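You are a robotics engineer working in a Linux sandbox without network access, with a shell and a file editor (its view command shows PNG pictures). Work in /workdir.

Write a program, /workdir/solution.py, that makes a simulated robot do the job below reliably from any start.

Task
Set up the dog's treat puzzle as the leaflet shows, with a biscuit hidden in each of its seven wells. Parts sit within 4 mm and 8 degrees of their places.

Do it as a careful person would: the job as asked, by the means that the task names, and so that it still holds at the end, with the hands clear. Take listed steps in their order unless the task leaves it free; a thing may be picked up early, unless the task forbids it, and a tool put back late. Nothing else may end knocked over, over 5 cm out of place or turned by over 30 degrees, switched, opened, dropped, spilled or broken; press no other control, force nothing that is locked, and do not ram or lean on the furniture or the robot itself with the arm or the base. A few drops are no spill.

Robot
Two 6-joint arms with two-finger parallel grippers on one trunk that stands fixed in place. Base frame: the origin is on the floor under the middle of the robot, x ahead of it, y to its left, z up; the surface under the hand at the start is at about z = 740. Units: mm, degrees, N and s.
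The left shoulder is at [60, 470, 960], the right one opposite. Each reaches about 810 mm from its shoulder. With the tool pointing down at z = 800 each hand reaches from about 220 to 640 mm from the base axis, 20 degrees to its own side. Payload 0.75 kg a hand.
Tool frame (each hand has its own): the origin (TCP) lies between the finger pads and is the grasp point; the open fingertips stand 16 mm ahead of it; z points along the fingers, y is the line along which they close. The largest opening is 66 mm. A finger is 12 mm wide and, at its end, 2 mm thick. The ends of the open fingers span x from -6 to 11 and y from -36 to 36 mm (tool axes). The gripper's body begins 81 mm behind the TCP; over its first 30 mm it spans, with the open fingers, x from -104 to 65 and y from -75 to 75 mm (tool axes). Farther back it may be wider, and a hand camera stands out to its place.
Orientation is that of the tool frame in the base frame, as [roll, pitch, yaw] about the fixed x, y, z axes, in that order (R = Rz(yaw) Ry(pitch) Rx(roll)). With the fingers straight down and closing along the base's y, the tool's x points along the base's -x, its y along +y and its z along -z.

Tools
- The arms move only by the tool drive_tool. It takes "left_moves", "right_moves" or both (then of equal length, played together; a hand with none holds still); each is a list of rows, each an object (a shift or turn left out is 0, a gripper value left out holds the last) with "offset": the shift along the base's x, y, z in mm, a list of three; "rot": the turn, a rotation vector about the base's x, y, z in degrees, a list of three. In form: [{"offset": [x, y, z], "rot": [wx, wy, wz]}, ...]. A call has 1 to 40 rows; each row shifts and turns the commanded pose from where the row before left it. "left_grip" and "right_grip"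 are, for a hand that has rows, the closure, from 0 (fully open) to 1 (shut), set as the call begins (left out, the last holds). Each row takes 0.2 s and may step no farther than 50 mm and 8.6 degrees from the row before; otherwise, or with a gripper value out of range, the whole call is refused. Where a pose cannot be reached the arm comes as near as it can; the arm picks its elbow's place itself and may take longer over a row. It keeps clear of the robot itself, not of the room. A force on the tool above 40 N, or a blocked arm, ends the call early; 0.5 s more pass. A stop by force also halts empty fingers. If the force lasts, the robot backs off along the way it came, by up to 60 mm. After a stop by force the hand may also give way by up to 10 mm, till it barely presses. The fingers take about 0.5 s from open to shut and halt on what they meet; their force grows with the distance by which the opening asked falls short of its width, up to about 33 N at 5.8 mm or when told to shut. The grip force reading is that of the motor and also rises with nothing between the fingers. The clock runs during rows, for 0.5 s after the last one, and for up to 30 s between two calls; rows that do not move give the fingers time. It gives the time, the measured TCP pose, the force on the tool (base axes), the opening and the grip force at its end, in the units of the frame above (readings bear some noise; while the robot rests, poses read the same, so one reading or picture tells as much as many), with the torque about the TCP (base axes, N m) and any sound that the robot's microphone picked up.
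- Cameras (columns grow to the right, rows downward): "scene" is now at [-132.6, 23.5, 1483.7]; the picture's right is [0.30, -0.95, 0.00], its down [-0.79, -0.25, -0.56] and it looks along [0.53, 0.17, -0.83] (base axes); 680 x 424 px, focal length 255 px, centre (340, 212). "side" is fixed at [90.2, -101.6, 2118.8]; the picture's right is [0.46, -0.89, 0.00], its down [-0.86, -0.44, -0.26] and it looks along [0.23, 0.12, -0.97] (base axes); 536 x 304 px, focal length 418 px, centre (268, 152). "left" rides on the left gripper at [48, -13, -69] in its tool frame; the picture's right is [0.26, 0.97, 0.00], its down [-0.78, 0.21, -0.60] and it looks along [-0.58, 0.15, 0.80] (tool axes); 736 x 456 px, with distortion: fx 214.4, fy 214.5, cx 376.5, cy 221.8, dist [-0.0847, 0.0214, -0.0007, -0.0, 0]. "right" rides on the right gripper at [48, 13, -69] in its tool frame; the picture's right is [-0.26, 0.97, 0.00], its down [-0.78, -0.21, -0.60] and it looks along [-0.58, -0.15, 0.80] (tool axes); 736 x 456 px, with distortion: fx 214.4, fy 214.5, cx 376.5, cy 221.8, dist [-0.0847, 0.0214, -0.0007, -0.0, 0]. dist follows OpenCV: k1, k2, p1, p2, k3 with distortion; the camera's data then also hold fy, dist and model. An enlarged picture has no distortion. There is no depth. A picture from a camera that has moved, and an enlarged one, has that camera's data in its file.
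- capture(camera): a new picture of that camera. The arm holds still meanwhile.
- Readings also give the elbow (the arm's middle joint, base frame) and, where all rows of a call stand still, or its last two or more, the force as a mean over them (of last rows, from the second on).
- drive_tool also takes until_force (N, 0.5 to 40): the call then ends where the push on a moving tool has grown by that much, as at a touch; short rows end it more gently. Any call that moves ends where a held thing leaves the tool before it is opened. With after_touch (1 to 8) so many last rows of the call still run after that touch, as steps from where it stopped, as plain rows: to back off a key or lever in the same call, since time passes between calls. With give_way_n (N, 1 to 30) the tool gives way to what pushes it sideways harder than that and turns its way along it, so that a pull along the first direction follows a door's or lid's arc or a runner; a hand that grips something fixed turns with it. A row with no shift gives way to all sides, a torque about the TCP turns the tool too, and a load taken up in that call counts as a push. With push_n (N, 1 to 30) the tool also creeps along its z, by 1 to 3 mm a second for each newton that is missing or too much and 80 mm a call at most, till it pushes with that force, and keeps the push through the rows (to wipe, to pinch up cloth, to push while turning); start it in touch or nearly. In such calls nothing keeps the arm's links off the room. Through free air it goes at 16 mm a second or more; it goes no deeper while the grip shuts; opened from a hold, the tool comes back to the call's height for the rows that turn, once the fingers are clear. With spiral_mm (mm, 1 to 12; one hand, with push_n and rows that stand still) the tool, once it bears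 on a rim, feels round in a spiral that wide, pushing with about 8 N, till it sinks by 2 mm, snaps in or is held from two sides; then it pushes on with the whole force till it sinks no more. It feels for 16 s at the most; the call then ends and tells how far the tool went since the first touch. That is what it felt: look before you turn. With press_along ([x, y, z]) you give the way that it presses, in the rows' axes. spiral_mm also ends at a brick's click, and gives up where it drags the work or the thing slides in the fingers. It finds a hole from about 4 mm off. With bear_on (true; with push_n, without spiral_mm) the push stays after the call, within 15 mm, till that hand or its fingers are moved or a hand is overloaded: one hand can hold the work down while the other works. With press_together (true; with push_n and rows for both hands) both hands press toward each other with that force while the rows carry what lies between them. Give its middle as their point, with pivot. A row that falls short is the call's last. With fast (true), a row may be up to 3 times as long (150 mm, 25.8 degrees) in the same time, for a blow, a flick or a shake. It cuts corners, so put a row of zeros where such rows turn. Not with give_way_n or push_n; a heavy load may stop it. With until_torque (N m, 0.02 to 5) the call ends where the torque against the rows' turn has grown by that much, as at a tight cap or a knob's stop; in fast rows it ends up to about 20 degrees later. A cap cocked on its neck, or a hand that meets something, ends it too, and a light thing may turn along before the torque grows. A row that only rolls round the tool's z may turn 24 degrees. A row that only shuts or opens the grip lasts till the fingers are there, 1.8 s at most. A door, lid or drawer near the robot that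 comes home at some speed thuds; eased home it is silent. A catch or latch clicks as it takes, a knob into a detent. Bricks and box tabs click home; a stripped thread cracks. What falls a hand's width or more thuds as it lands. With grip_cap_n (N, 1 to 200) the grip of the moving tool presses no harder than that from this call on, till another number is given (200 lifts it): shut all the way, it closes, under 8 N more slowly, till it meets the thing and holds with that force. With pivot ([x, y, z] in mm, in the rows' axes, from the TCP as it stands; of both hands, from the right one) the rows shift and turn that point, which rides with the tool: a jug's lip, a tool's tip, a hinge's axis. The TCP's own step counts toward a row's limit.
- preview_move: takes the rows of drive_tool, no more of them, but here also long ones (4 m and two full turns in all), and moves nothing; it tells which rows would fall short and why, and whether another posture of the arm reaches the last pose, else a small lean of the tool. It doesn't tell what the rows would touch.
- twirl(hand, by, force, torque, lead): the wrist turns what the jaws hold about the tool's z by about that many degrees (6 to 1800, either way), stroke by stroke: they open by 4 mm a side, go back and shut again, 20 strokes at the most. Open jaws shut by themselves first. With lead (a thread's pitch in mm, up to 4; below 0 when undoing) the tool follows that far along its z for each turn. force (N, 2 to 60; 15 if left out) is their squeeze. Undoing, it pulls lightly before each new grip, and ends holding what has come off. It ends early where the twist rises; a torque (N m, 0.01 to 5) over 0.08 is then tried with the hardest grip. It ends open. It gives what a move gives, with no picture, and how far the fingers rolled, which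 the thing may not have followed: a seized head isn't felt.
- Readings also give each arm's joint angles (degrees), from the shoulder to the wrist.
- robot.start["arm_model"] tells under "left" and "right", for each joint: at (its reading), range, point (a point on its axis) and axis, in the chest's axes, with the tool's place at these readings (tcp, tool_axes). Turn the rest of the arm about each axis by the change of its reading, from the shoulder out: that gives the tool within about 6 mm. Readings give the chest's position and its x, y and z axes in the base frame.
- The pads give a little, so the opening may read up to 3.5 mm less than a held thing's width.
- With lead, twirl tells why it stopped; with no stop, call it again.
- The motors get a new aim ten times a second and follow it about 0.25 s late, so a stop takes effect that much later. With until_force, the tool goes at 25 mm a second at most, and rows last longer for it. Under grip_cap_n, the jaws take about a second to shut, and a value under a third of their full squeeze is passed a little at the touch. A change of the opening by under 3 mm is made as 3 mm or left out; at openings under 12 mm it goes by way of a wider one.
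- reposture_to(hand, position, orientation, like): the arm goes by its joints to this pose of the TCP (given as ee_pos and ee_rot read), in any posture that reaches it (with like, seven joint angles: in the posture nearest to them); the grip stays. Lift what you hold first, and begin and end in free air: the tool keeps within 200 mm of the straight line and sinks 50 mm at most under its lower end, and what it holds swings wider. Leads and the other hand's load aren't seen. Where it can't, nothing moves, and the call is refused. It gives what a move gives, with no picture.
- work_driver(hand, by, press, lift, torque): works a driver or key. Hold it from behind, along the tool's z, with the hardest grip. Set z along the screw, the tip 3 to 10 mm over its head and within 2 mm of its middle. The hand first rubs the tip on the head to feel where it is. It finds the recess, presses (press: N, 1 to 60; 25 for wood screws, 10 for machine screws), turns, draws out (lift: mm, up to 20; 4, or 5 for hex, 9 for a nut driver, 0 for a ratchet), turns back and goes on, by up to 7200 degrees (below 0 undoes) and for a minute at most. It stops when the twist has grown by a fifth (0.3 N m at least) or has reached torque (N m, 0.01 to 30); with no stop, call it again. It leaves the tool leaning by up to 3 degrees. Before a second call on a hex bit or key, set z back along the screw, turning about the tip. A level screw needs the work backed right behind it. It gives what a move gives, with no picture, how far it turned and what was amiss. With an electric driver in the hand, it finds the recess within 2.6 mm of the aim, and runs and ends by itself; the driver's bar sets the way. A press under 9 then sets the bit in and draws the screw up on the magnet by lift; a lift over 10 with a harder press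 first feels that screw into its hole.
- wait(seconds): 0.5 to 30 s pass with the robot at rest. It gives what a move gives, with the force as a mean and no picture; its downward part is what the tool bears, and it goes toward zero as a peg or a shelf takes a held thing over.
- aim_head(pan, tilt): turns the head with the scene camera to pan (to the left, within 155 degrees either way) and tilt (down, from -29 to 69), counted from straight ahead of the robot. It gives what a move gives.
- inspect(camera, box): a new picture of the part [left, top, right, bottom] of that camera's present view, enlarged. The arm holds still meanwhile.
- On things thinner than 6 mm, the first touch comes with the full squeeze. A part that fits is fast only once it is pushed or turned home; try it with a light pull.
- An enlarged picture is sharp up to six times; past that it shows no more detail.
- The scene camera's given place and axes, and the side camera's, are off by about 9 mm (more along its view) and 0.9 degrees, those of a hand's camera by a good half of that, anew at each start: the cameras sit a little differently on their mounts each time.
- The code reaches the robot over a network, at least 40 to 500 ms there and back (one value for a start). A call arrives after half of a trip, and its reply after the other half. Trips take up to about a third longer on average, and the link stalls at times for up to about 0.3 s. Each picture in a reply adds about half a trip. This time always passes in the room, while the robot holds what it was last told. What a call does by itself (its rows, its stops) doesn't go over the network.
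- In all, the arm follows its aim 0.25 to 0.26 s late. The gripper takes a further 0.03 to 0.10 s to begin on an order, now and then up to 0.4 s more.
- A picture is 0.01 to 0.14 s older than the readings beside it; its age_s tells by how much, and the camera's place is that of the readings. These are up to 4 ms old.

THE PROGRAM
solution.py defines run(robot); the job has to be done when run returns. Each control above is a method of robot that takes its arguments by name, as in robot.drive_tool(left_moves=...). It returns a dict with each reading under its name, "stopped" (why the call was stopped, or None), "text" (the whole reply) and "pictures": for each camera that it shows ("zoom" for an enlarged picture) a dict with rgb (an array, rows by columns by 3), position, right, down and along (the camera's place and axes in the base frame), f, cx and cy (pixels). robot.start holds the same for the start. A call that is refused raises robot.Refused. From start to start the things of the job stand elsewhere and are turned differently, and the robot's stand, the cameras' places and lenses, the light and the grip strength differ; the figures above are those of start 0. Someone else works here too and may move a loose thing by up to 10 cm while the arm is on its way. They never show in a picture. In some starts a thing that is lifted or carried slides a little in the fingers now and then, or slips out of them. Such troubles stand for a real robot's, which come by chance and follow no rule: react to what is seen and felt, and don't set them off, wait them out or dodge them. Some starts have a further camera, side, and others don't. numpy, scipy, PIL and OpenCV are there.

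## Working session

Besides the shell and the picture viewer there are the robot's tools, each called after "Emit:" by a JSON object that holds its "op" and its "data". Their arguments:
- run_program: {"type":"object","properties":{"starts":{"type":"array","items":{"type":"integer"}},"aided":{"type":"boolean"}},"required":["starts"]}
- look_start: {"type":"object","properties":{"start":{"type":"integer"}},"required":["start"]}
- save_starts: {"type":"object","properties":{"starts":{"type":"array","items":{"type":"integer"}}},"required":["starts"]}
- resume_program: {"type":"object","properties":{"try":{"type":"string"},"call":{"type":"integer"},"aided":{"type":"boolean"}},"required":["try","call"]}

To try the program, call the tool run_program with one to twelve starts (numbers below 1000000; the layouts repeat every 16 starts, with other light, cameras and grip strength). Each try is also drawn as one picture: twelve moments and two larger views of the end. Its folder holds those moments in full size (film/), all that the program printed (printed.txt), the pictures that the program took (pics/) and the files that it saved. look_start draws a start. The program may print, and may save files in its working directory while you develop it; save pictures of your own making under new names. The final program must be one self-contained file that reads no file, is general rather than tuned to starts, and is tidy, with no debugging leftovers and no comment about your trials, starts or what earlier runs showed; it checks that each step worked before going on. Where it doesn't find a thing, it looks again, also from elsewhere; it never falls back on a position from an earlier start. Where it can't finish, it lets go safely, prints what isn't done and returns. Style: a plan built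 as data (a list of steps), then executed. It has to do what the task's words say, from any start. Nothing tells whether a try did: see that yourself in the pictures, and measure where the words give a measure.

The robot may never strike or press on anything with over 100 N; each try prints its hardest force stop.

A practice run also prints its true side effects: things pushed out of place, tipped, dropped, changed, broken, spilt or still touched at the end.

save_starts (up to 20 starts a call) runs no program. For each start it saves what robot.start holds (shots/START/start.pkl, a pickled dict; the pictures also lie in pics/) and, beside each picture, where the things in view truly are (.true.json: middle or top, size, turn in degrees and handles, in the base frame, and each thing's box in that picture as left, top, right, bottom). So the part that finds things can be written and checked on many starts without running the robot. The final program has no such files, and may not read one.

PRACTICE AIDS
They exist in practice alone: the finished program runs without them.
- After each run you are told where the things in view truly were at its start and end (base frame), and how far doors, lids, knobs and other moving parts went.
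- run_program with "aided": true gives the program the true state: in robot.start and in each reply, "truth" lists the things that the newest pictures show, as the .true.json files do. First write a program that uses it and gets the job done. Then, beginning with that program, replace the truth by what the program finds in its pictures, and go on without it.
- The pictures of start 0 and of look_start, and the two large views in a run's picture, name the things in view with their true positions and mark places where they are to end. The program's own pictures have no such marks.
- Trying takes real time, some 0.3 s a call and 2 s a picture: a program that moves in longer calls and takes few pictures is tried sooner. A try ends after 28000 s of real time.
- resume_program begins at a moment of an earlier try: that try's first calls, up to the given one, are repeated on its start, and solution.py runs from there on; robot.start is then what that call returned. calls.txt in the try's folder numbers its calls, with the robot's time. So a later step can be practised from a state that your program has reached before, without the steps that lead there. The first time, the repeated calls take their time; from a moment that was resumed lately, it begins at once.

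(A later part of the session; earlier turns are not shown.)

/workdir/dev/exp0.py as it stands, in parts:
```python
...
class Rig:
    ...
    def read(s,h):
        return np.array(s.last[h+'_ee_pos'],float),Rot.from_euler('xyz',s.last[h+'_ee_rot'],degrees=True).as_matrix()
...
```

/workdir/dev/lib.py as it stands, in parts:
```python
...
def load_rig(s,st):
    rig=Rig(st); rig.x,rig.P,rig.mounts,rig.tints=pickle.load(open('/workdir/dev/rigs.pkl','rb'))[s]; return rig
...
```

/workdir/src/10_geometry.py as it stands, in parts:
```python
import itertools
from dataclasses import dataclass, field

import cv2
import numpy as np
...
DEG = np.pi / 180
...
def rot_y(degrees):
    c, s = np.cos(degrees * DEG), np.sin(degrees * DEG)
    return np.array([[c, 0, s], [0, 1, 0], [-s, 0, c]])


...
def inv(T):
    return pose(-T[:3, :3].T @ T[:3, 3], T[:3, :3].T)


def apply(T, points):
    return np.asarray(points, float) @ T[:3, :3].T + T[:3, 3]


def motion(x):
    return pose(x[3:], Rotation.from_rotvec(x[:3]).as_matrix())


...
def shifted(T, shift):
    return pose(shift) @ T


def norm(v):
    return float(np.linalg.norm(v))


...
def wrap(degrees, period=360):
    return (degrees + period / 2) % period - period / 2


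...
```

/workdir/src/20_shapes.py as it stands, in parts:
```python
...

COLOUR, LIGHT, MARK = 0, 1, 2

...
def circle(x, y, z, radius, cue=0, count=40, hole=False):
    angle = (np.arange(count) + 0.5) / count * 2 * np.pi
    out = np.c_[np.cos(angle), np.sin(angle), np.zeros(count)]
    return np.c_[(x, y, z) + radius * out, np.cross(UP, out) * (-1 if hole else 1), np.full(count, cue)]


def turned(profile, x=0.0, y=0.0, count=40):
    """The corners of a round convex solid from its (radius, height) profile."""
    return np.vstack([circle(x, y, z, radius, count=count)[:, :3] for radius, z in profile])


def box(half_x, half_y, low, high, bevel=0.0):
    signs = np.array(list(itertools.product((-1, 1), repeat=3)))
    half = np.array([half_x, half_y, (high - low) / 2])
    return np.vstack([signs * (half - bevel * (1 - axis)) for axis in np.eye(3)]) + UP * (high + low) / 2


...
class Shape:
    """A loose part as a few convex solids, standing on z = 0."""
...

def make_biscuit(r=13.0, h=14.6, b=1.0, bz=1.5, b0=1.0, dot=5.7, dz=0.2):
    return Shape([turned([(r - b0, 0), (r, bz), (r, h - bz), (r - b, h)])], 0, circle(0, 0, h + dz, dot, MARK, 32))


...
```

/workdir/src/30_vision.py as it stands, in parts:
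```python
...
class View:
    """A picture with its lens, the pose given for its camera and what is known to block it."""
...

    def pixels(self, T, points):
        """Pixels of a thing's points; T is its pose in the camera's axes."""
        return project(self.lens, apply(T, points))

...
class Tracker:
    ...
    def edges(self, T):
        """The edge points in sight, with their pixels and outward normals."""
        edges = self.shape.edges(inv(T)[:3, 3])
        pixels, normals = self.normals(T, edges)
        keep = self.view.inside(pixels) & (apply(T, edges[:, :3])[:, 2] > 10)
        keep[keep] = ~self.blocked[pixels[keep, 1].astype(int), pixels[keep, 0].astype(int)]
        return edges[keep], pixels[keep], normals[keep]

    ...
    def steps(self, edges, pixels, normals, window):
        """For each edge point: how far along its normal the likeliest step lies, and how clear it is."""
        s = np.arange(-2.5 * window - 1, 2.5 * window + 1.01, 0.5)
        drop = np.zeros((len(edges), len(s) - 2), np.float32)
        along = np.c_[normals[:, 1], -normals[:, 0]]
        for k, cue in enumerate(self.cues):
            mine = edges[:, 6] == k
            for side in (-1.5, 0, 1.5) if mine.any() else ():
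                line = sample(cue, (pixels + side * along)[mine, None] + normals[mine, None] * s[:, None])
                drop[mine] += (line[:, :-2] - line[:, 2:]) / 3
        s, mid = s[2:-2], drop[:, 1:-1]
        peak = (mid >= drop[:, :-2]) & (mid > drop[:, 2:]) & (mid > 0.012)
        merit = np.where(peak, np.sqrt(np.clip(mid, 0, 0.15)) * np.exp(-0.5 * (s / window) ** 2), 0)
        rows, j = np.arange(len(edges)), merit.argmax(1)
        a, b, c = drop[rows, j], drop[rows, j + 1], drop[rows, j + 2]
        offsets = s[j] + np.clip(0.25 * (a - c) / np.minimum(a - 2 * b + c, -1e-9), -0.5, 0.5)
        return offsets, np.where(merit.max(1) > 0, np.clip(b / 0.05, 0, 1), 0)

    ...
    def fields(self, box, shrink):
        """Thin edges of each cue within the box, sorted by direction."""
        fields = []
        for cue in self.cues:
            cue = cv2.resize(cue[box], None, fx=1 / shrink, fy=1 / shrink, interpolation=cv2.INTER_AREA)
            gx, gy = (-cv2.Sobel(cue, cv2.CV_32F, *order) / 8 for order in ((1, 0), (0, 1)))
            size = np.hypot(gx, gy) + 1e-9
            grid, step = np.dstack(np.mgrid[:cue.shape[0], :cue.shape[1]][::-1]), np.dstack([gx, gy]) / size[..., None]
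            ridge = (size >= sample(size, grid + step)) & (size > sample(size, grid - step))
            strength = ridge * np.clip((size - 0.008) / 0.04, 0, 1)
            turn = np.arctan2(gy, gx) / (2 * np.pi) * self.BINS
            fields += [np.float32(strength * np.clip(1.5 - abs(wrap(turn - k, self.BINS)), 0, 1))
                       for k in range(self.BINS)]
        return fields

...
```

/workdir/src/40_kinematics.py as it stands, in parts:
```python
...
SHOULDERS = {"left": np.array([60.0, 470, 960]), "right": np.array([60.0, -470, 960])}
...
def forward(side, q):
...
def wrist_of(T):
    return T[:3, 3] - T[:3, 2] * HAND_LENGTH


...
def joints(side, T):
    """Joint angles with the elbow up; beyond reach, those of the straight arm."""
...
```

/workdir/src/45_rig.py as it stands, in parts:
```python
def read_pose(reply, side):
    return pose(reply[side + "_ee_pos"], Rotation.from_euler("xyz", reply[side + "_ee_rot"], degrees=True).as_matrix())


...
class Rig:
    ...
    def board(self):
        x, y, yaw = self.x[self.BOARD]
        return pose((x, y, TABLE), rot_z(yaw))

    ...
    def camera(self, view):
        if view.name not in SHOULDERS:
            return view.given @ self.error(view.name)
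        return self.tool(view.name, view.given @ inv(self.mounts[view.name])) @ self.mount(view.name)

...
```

View /workdir/pics/m1.png

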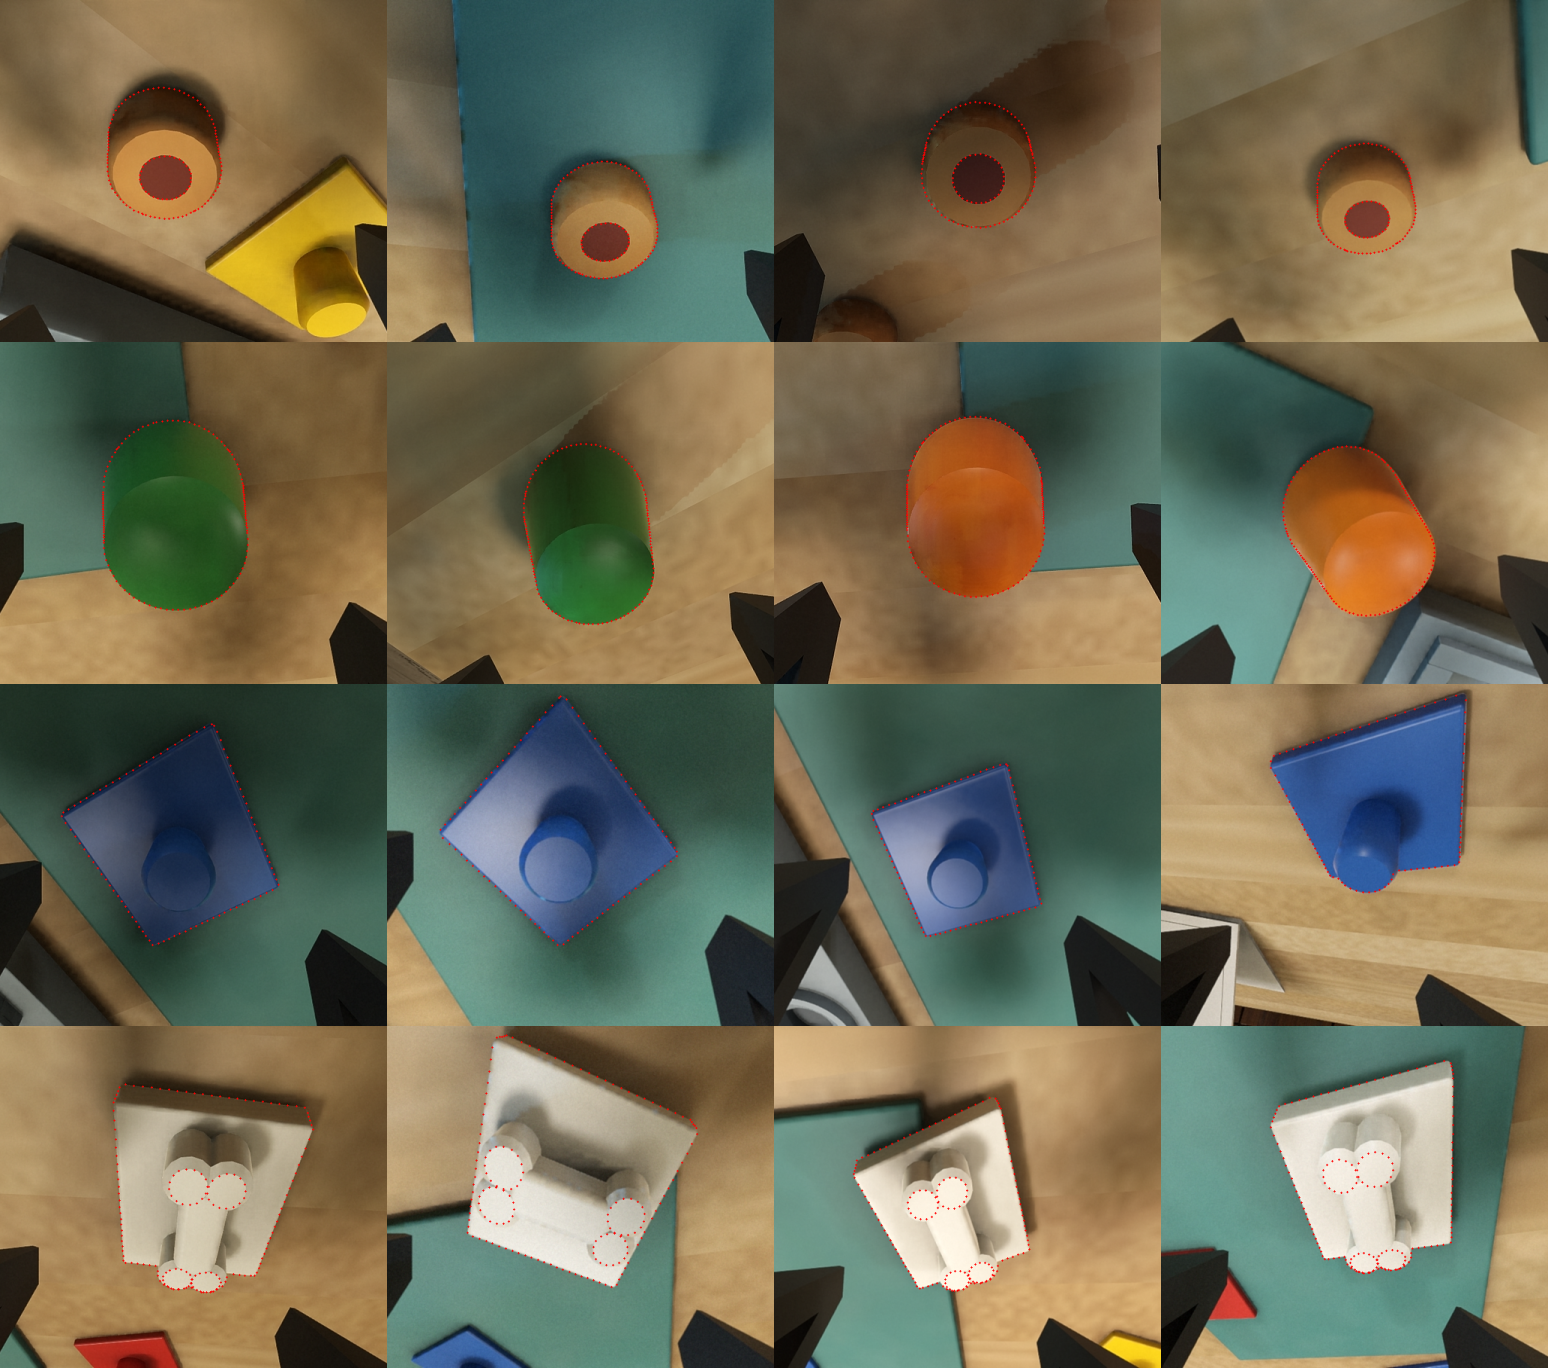

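```bash
cd /workdir; python3 - <<'E'
s=open('src/20_shapes.py').read()
s=s.replace("COLOUR, LIGHT, MARK = 0, 1, 2","COLOUR, LIGHT, CREASE, DOT = range(4)    # a crease shows as a step in light either way")
a=s.index('def make_biscuit'); 
s=s[:a]+'''LOBES = list(itertools.product((-5.0, 5.0), (-17.0, 17.0)))
BISCUIT = Shape([turned([(12, 0), (13, 1.4), (13, 13.5), (11.9, 14.9)])], 0, circle(0, 0, 15.1, 5.8, DOT, 32))
CUP = Shape([turned([(22, 0), (22.2, 4), (18, 41.2), (6, 45)])], 0, circle(0, 0, 41.2, 18, CREASE, 60))
COVER = Shape([box(26.5, 28, 0, 4.5, 0.8), turned([(10, 4.5), (10, 25.6), (8.6, 27)], count=24)], 180)
BONE = Shape([box(26.5, 28, 0, 12.1, 0.8), box(6, 17, 12, 27, 2)]
             + [turned([(7, 12), (7, 26), (5, 28.1)], *lobe, 16) for lobe in LOBES], 180,
             np.vstack([circle(*lobe, 28.1, 5, LIGHT, 12) for lobe in LOBES]))

# Tints are log ratios of red to green and of green to blue, against the board's grey.
TINTS = {"wood": (0.21, 0.31), "mat": (-0.3, 0.07), "grey": (0.03, 0.03), "biscuit": (0.37, 0.54), "dot": (0.62, 0.24),
         "orange": (0.66, 0.95), "red": (1.0, 0.15), "yellow": (0.15, 0.85), "green": (-0.52, 0.7), "blue": (-0.25, -0.38)}


@dataclass
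class Kind:
    shape: Shape
    tints: tuple        # the names of those that it shows
    pure: tuple         # the tint that its outline is measured against
    pale: float = 0.0   # how much its brightness counts as well

    def cues(self, view):
        colour = self.pale * np.log(view.grey + 12) - np.linalg.norm(view.tint - np.float32(self.pure), axis=2)
        return [colour, view.light, view.light, view.tint[..., 0] - view.tint[..., 1]]


KINDS = {"biscuit": Kind(BISCUIT, ("biscuit", "dot"), (0.6, 0.9)),
         "blue": Kind(COVER, ("blue",), (-0.5, -0.9)),
         "red": Kind(COVER, ("red", "dot"), (1.6, 0.15)),
         "yellow": Kind(COVER, ("yellow",), (0.15, 1.8)),
         "bone": Kind(BONE, ("grey",), (0.08, 0.08), 0.4),
         "green": Kind(CUP, ("green",), (-0.9, 1.0)),
         "orange": Kind(CUP, ("orange",), (0.9, 1.4))}


'''
open('src/20_shapes.py','w').write(s)
s=open('src/30_vision.py').read()
s=s.replace('''        s, mid = s[2:-2], drop[:, 1:-1]
''','''        drop = np.where(edges[:, 6:] == CREASE, np.abs(drop), drop)
        s, mid = s[2:-2], drop[:, 1:-1]
''').replace('''        for cue in self.cues:
            cue = cv2.resize''','''        for number, cue in enumerate(self.cues):
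            cue = cv2.resize''').replace('''            fields += [np.float32(strength * np.clip(1.5 - abs(wrap(turn - k, self.BINS)), 0, 1))
                       for k in range(self.BINS)]''','''            period = self.BINS / 2 if number == CREASE else self.BINS
            fields += [np.float32(strength * np.clip(1.5 - abs(wrap(turn - k, period)), 0, 1)) for k in range(self.BINS)]''')
s=s.replace('''    def pixels(self, T, points):''','''    @cached_property
    def labels(self):
        return np.argmin([np.square(self.tint - np.float32(tint)).sum(2) for tint in TINTS.values()], 0)

    def coloured(self, names):
        return np.isin(self.labels, [list(TINTS).index(name) for name in names])

    def pixels(self, T, points):''')
open('src/30_vision.py','w').write(s)
s=open('src/10_geometry.py').read()
s=s.replace("from dataclasses import dataclass, field\n","from dataclasses import dataclass, field\nfrom functools import cached_property\n")
open('src/10_geometry.py','w').write(s)
E
cat > dev/t1.py <<'E'
from lib import *
ims=[]
for s in(9,10,11,13,14,15,20,21):
    log,ctl,st=pickle.load(open(f'runs/006_start{s}/log.pkl','rb')); rig=load_rig(s,st); v=View('scene',log[0]['pic'],rig.tints['scene']); C=rig.camera(v)
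    m=v.coloured(['grey'])&(v.grey>np.median(v.grey[v.coloured(['wood'])])*1.2); m=cv2.morphologyEx(m.astype(np.uint8),cv2.MORPH_CLOSE,np.ones((5,5))); m[:55]=0
    n,lab,stt,_=cv2.connectedComponentsWithStats(m); p=v.pixels(inv(C)@rig.board,[0,380,100]); k=min([k for k in range(1,n) if stt[k,4]>2000],key=lambda k:norm(stt[k,:2]+stt[k,2:4]/2-p))
    h=cv2.convexHull(np.argwhere(lab==k)[:,::-1].astype(np.int32)); q=cv2.approxPolyDP(h,6,True)[:,0]
    L=v.lens; rays=np.c_[(q+.5-[L['cx'],L['cy']])/L['f'],np.ones(len(q))]@C[:3,:3].T; G=C[:3,3]+rays*((740-C[2,3])/rays[:,2:]); o=np.argsort(G[:,0]); a,b=G[o[:2]]; w=norm(a-b); ta,tb=G[o[-2:]]; k=w/norm(ta-tb); top=C[:3,3]+k*((ta+tb)/2-C[:3,3])-(a+b)/2
    print(s,len(q),apply(inv(rig.board),[a,b])[:,:2].round().ravel(),'w',round(w),'top',top.round(),'lean',round(np.degrees(np.arctan2(np.hypot(*top[:2]),top[2]))),'mid-board',((a+b)/2-rig.board[:3,3]).round(), L.get('dist'))
E
python3 dev/t1.py
```

```text
9 4 [-199.  225.  218.  239.] w 417 top [142.   6. 257.] lean 29 mid-board [232.  -8.   0.] None
10 4 [ 201.  186. -203.  285.] w 416 top [134. -39. 264.] lean 28 mid-board [235.  -7.   0.] None
11 4 [ 180.  205. -234.  247.] w 416 top [145.  -7. 260.] lean 29 mid-board [224.  42.   0.] None
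13 4 [-163.  226.  253.  188.] w 418 top [136.   6. 264.] lean 27 mid-board [211. -19.   0.] None
14 4 [ 243.  214. -172.  258.] w 417 top [144. -14. 259.] lean 29 mid-board [236. -34.   0.] None
15 4 [ 181.  227. -238.  249.] w 419 top [159.  -8. 253.] lean 32 mid-board [238.  29.   0.] None
20 4 [ 187.  193. -225.  259.] w 417 top [141. -23. 262.] lean 29 mid-board [227.  14.   0.] None
21 4 [-209.  235.  200.  252.] w 410 top [135.   7. 267.] lean 27 mid-board [243.   3.   0.] None
```

```bash
cd /workdir
cat > dev/t1.py <<'E'
from lib import *
R=[]
for s in(9,10,11,13,14,15,20,21):
    log,ctl,st=pickle.load(open(f'runs/006_start{s}/log.pkl','rb'))
    for c in ctl:
        if c[0]=='j':
            _,h,q0,c0,u,q1,c1,qT=c; T=forward(h,q1); R.append((s*2+(h=='right'),q1-q0,c1-q1,np.hypot(*(wrist_of(T)-SHOULDERS[h])[:2]),np.hypot(*(T[:3,3]-SHOULDERS[h])[:2]),q1,c1-c0))
for j in range(6):
    D=[r for r in R if abs(r[1][j])>.12 and np.sign(r[6][j])==np.sign(r[1][j])]; ids=sorted({r[0] for r in D}); sg=np.array([np.sign(r[1][j]) for r in D]); y=np.array([r[2][j] for r in D]); I=np.array([[r[0]==i for i in ids] for r in D])*1.
    lw=np.array([r[3] for r in D])/100-5.5; lt=np.array([r[4]-r[3] for r in D])/100
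    A=np.c_[sg,sg*lw,sg*lt,lw,lt,I]; x=np.linalg.lstsq(A,y,rcond=None)[0]; e=y-A@x
    A2=np.c_[sg*lw,sg*lt,lw,lt,I,I*sg[:,None]]; x2=np.linalg.lstsq(A2,y,rcond=None)[0]
    print(j,len(D),x[:5],'rms',e.std().round(3),'| per arm',(y-A2@x2).std().round(3),x2[:4]); print('     slack',x2[4+len(ids):]); print('     bias ',x2[4:4+len(ids)])
E
python3 dev/t1.py
```

```text
0 153 [ 0.24 -0.03 -0.1   0.05  0.02] rms 0.2 | per arm 0.189 [-0.05 -0.13  0.05  0.02]
     slack [0.3  0.15 0.28 0.17 0.25 0.15 0.35 0.45 0.13 0.16 0.32 0.26 0.33 0.19 0.3  0.32]
     bias  [-0.14  0.48 -0.31  0.29 -0.29  0.47 -0.32 -0.03 -0.21  0.43 -0.41  0.11 -0.38  0.34 -0.3   0.32]
1 301 [ 1.42  0.2  -0.07  0.05  0.47] rms 0.524 | per arm 0.514 [ 0.17 -0.11  0.05  0.47]
     slack [1.5  1.59 1.55 1.3  1.44 1.5  1.27 1.5  1.28 1.45 1.62 1.42 1.3  1.3  1.36 1.4 ]
     bias  [-0.59 -0.8  -0.15 -0.56 -0.41 -0.27 -0.11 -0.87 -0.58 -0.89 -0.22 -0.41 -0.98 -0.63 -0.52 -1.46]
2 359 [ 0.73 -0.03 -0.43 -1.06 -1.2 ] rms 0.923 | per arm 0.893 [-0.22 -0.62 -1.08 -1.19]
     slack [0.59 0.83 1.04 0.48 0.57 0.61 0.68 0.94 0.67 0.88 1.29 0.42 0.68 0.44 0.61 1.22]
     bias  [-0.74 -0.86 -1.37 -1.34 -1.29 -0.96 -2.09 -0.33 -1.16 -0.08 -1.56 -1.3  -0.03 -0.79 -1.15  0.68]
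3 397 [ 0.07 -0.25  0.18 -0.08 -0.12] rms 0.804 | per arm 0.793 [-0.34  0.13 -0.08 -0.1 ]
     slack [ 0.29 -0.19  0.03 -0.03  0.05  0.24  0.12  0.23 -0.03 -0.03  0.06 -0.13  0.11  0.    0.12  0.37]
     bias  [ 0.87 -1.78  1.31 -0.99  0.94 -1.3   1.36 -0.89  0.53 -1.59  1.45 -0.61  1.42 -0.95  1.31 -0.97]
4 429 [ 0.55 -0.17 -0.57  0.91  1.29] rms 0.842 | per arm 0.831 [-0.28 -0.67  0.92  1.3 ]
     slack [0.6  0.6  0.73 0.44 0.47 0.37 0.45 0.6  0.65 0.59 0.79 0.13 0.69 0.5  0.58 0.76]
     bias  [ 0.13 -0.3   0.17  0.18  0.22 -0.56  0.23 -0.4   0.5  -0.93 -0.18  0.63 -1.05 -0.24  0.24 -1.52]
5 373 [-0.03 -0.22  0.37  0.01  0.07] rms 0.905 | per arm 0.89 [-0.31  0.35  0.02  0.05]
     slack [ 0.15 -0.39 -0.27 -0.   -0.05  0.08  0.02  0.16 -0.12 -0.   -0.04 -0.43 -0.09  0.09  0.16  0.07]
     bias  [-0.71  1.75 -1.16  0.66 -1.1   1.18 -1.23  0.56 -0.55  1.38 -1.36  0.79 -1.11  0.6  -1.07  0.97]
```

```bash
cd /workdir; cat > dev/t1.py <<'E'
from lib import *
from scipy.optimize import least_squares
R=[]
for i,s in enumerate((9,10,11,13,14,15,20,21)):
    log,ctl,st=pickle.load(open(f'runs/006_start{s}/log.pkl','rb'))
    for c in ctl:
        if c[0]=='j':
            _,h,q0,c0,u,q1,c1,qT=c; T=forward(h,q1); m=(abs(q1-q0)>.1)&(np.sign(c1-c0)==np.sign(q1-q0)); R.append((i*2+(h=='right'),h,np.sign(q1-q0)*m,forward(h,c1),q1,np.hypot(*(wrist_of(T)-SHOULDERS[h])[:2]),np.hypot(*(T[:3,3]-SHOULDERS[h])[:2]),read_pose(st,h)))
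for k in range(16):
    D=[r for r in R if r[0]==k]
    def res(x):
        out=[]
        for _,h,sg,A,q,lw,lt,S in D:
            c=joints(h,shifted(A,x[:3])@motion(np.r_[x[3:6]*DEG,0,0,0])); sl=x[6:12].copy(); sl[1]+=x[12]*(lw/100-5.5); b=np.r_[0,x[13]*lw/550,x[14],0,0,0]
            out.append((c-q-sl*sg-b)*abs(sg))
        return np.concatenate(out)
    x=least_squares(res,np.zeros(15),loss='soft_l1',f_scale=.1).x; e=res(x).reshape(-1,6); S=shifted(D[0][7],x[:3])@motion(np.r_[x[3:6]*DEG,0,0,0])
    print(k,x[:3],Rotation.from_matrix(S[:3,:3]@rot_y(180)).as_rotvec(degrees=True),'slack',x[6:13],'sag',x[13:],'rms',np.sqrt((e**2).sum(0)/(e!=0).sum(0)))
E
python3 dev/t1.py
```

```text
0 [ 2.   -1.4   8.18] [-0.32 -0.65  0.01] slack [ 0.12  1.33  0.35  0.12  0.16  0.17 -0.  ] sag [-1.45 -0.65] rms [0.08 0.2  0.44 0.17 0.29 0.26]
1 [-1.46 -1.99  9.91] [ 0.53 -0.24  0.  ] slack [0.17 1.35 0.38 0.12 0.24 0.19 0.21] sag [-2.32  0.18] rms [0.09 0.18 0.27 0.25 0.24 0.29]
2 [-1.09  0.75 10.49] [-0.43 -0.43  0.03] slack [0.19 1.42 0.32 0.11 0.17 0.06 0.33] sag [-1.96 -0.1 ] rms [0.06 0.21 0.4  0.16 0.33 0.19]
3 [-2.4   0.43  7.03] [ 0.35 -0.25  0.31] slack [0.34 1.21 0.27 0.12 0.21 0.1  0.14] sag [-1.77 -0.3 ] rms [0.12 0.17 0.34 0.19 0.22 0.27]
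4 [0.26 0.54 7.21] [-0.22 -0.21 -0.04] slack [0.21 1.33 0.41 0.2  0.31 0.26 0.18] sag [-1.55 -0.48] rms [0.09 0.22 0.3  0.19 0.3  0.3 ]
5 [-0.2  -1.65 11.58] [ 0.48 -0.27  0.14] slack [0.15 1.31 0.36 0.14 0.2  0.06 0.08] sag [-1.79 -0.27] rms [0.1  0.31 0.52 0.17 0.32 0.15]
6 [-1.08  2.85  8.47] [-0.22 -0.15 -0.06] slack [0.24 1.19 0.25 0.25 0.13 0.22 0.08] sag [-1.87 -0.05] rms [0.12 0.22 0.44 0.2  0.27 0.2 ]
7 [ 0.85 -1.37  8.44] [ 0.13 -0.34 -0.26] slack [-0.07  1.36  0.56  0.11  0.32  0.12  0.41] sag [-1.8  -0.18] rms [0.25 0.33 0.53 0.11 0.36 0.2 ]
8 [-0.19  0.45  9.95] [-0.18 -0.43  0.01] slack [0.19 1.16 0.45 0.11 0.32 0.11 0.21] sag [-2.22  0.03] rms [0.12 0.2  0.36 0.15 0.28 0.16]
9 [-0.17  1.06  9.52] [ 0.55 -0.33  0.01] slack [0.16 1.24 0.45 0.08 0.25 0.19 0.17] sag [-1.78 -0.38] rms [0.11 0.26 0.52 0.25 0.27 0.32]
10 [-1.72  1.36  8.78] [-0.29 -0.08 -0.47] slack [ 0.27  1.36  0.49  0.16  0.21  0.13 -0.2 ] sag [-1.75 -0.17] rms [0.18 0.38 0.69 0.19 0.38 0.23]
11 [-1.21 -1.24 10.59] [ 0.25 -0.61  0.23] slack [0.17 1.38 0.34 0.11 0.17 0.08 0.23] sag [-2.55  0.27] rms [0.11 0.18 0.22 0.3  0.22 0.39]
12 [-10.4   12.4    6.82] [-0.16  2.52 -0.06] slack [ 0.19  2.87 -0.    0.15 -0.11  0.13 -4.93] sag [-4.43  5.31] rms [0.08 0.13 0.3  0.16 0.14 0.21]
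13 [-0.86 -0.04  8.87] [ 0.43 -0.33  0.28] slack [0.19 1.3  0.29 0.07 0.19 0.11 0.25] sag [-1.99 -0.1 ] rms [0.09 0.15 0.25 0.22 0.16 0.25]
14 [0.27 0.44 7.55] [-0.44 -0.44  0.07] slack [0.17 1.29 0.34 0.11 0.22 0.13 0.16] sag [-1.69 -0.38] rms [0.05 0.1  0.14 0.16 0.16 0.18]
15 [ 1.38 -0.76  8.71] [ 0.36 -0.25 -0.07] slack [ 0.06  1.24  0.29  0.08  0.08  0.13 -0.07] sag [-1.82 -0.14] rms [0.03 0.19 0.32 0.12 0.3  0.15]
```

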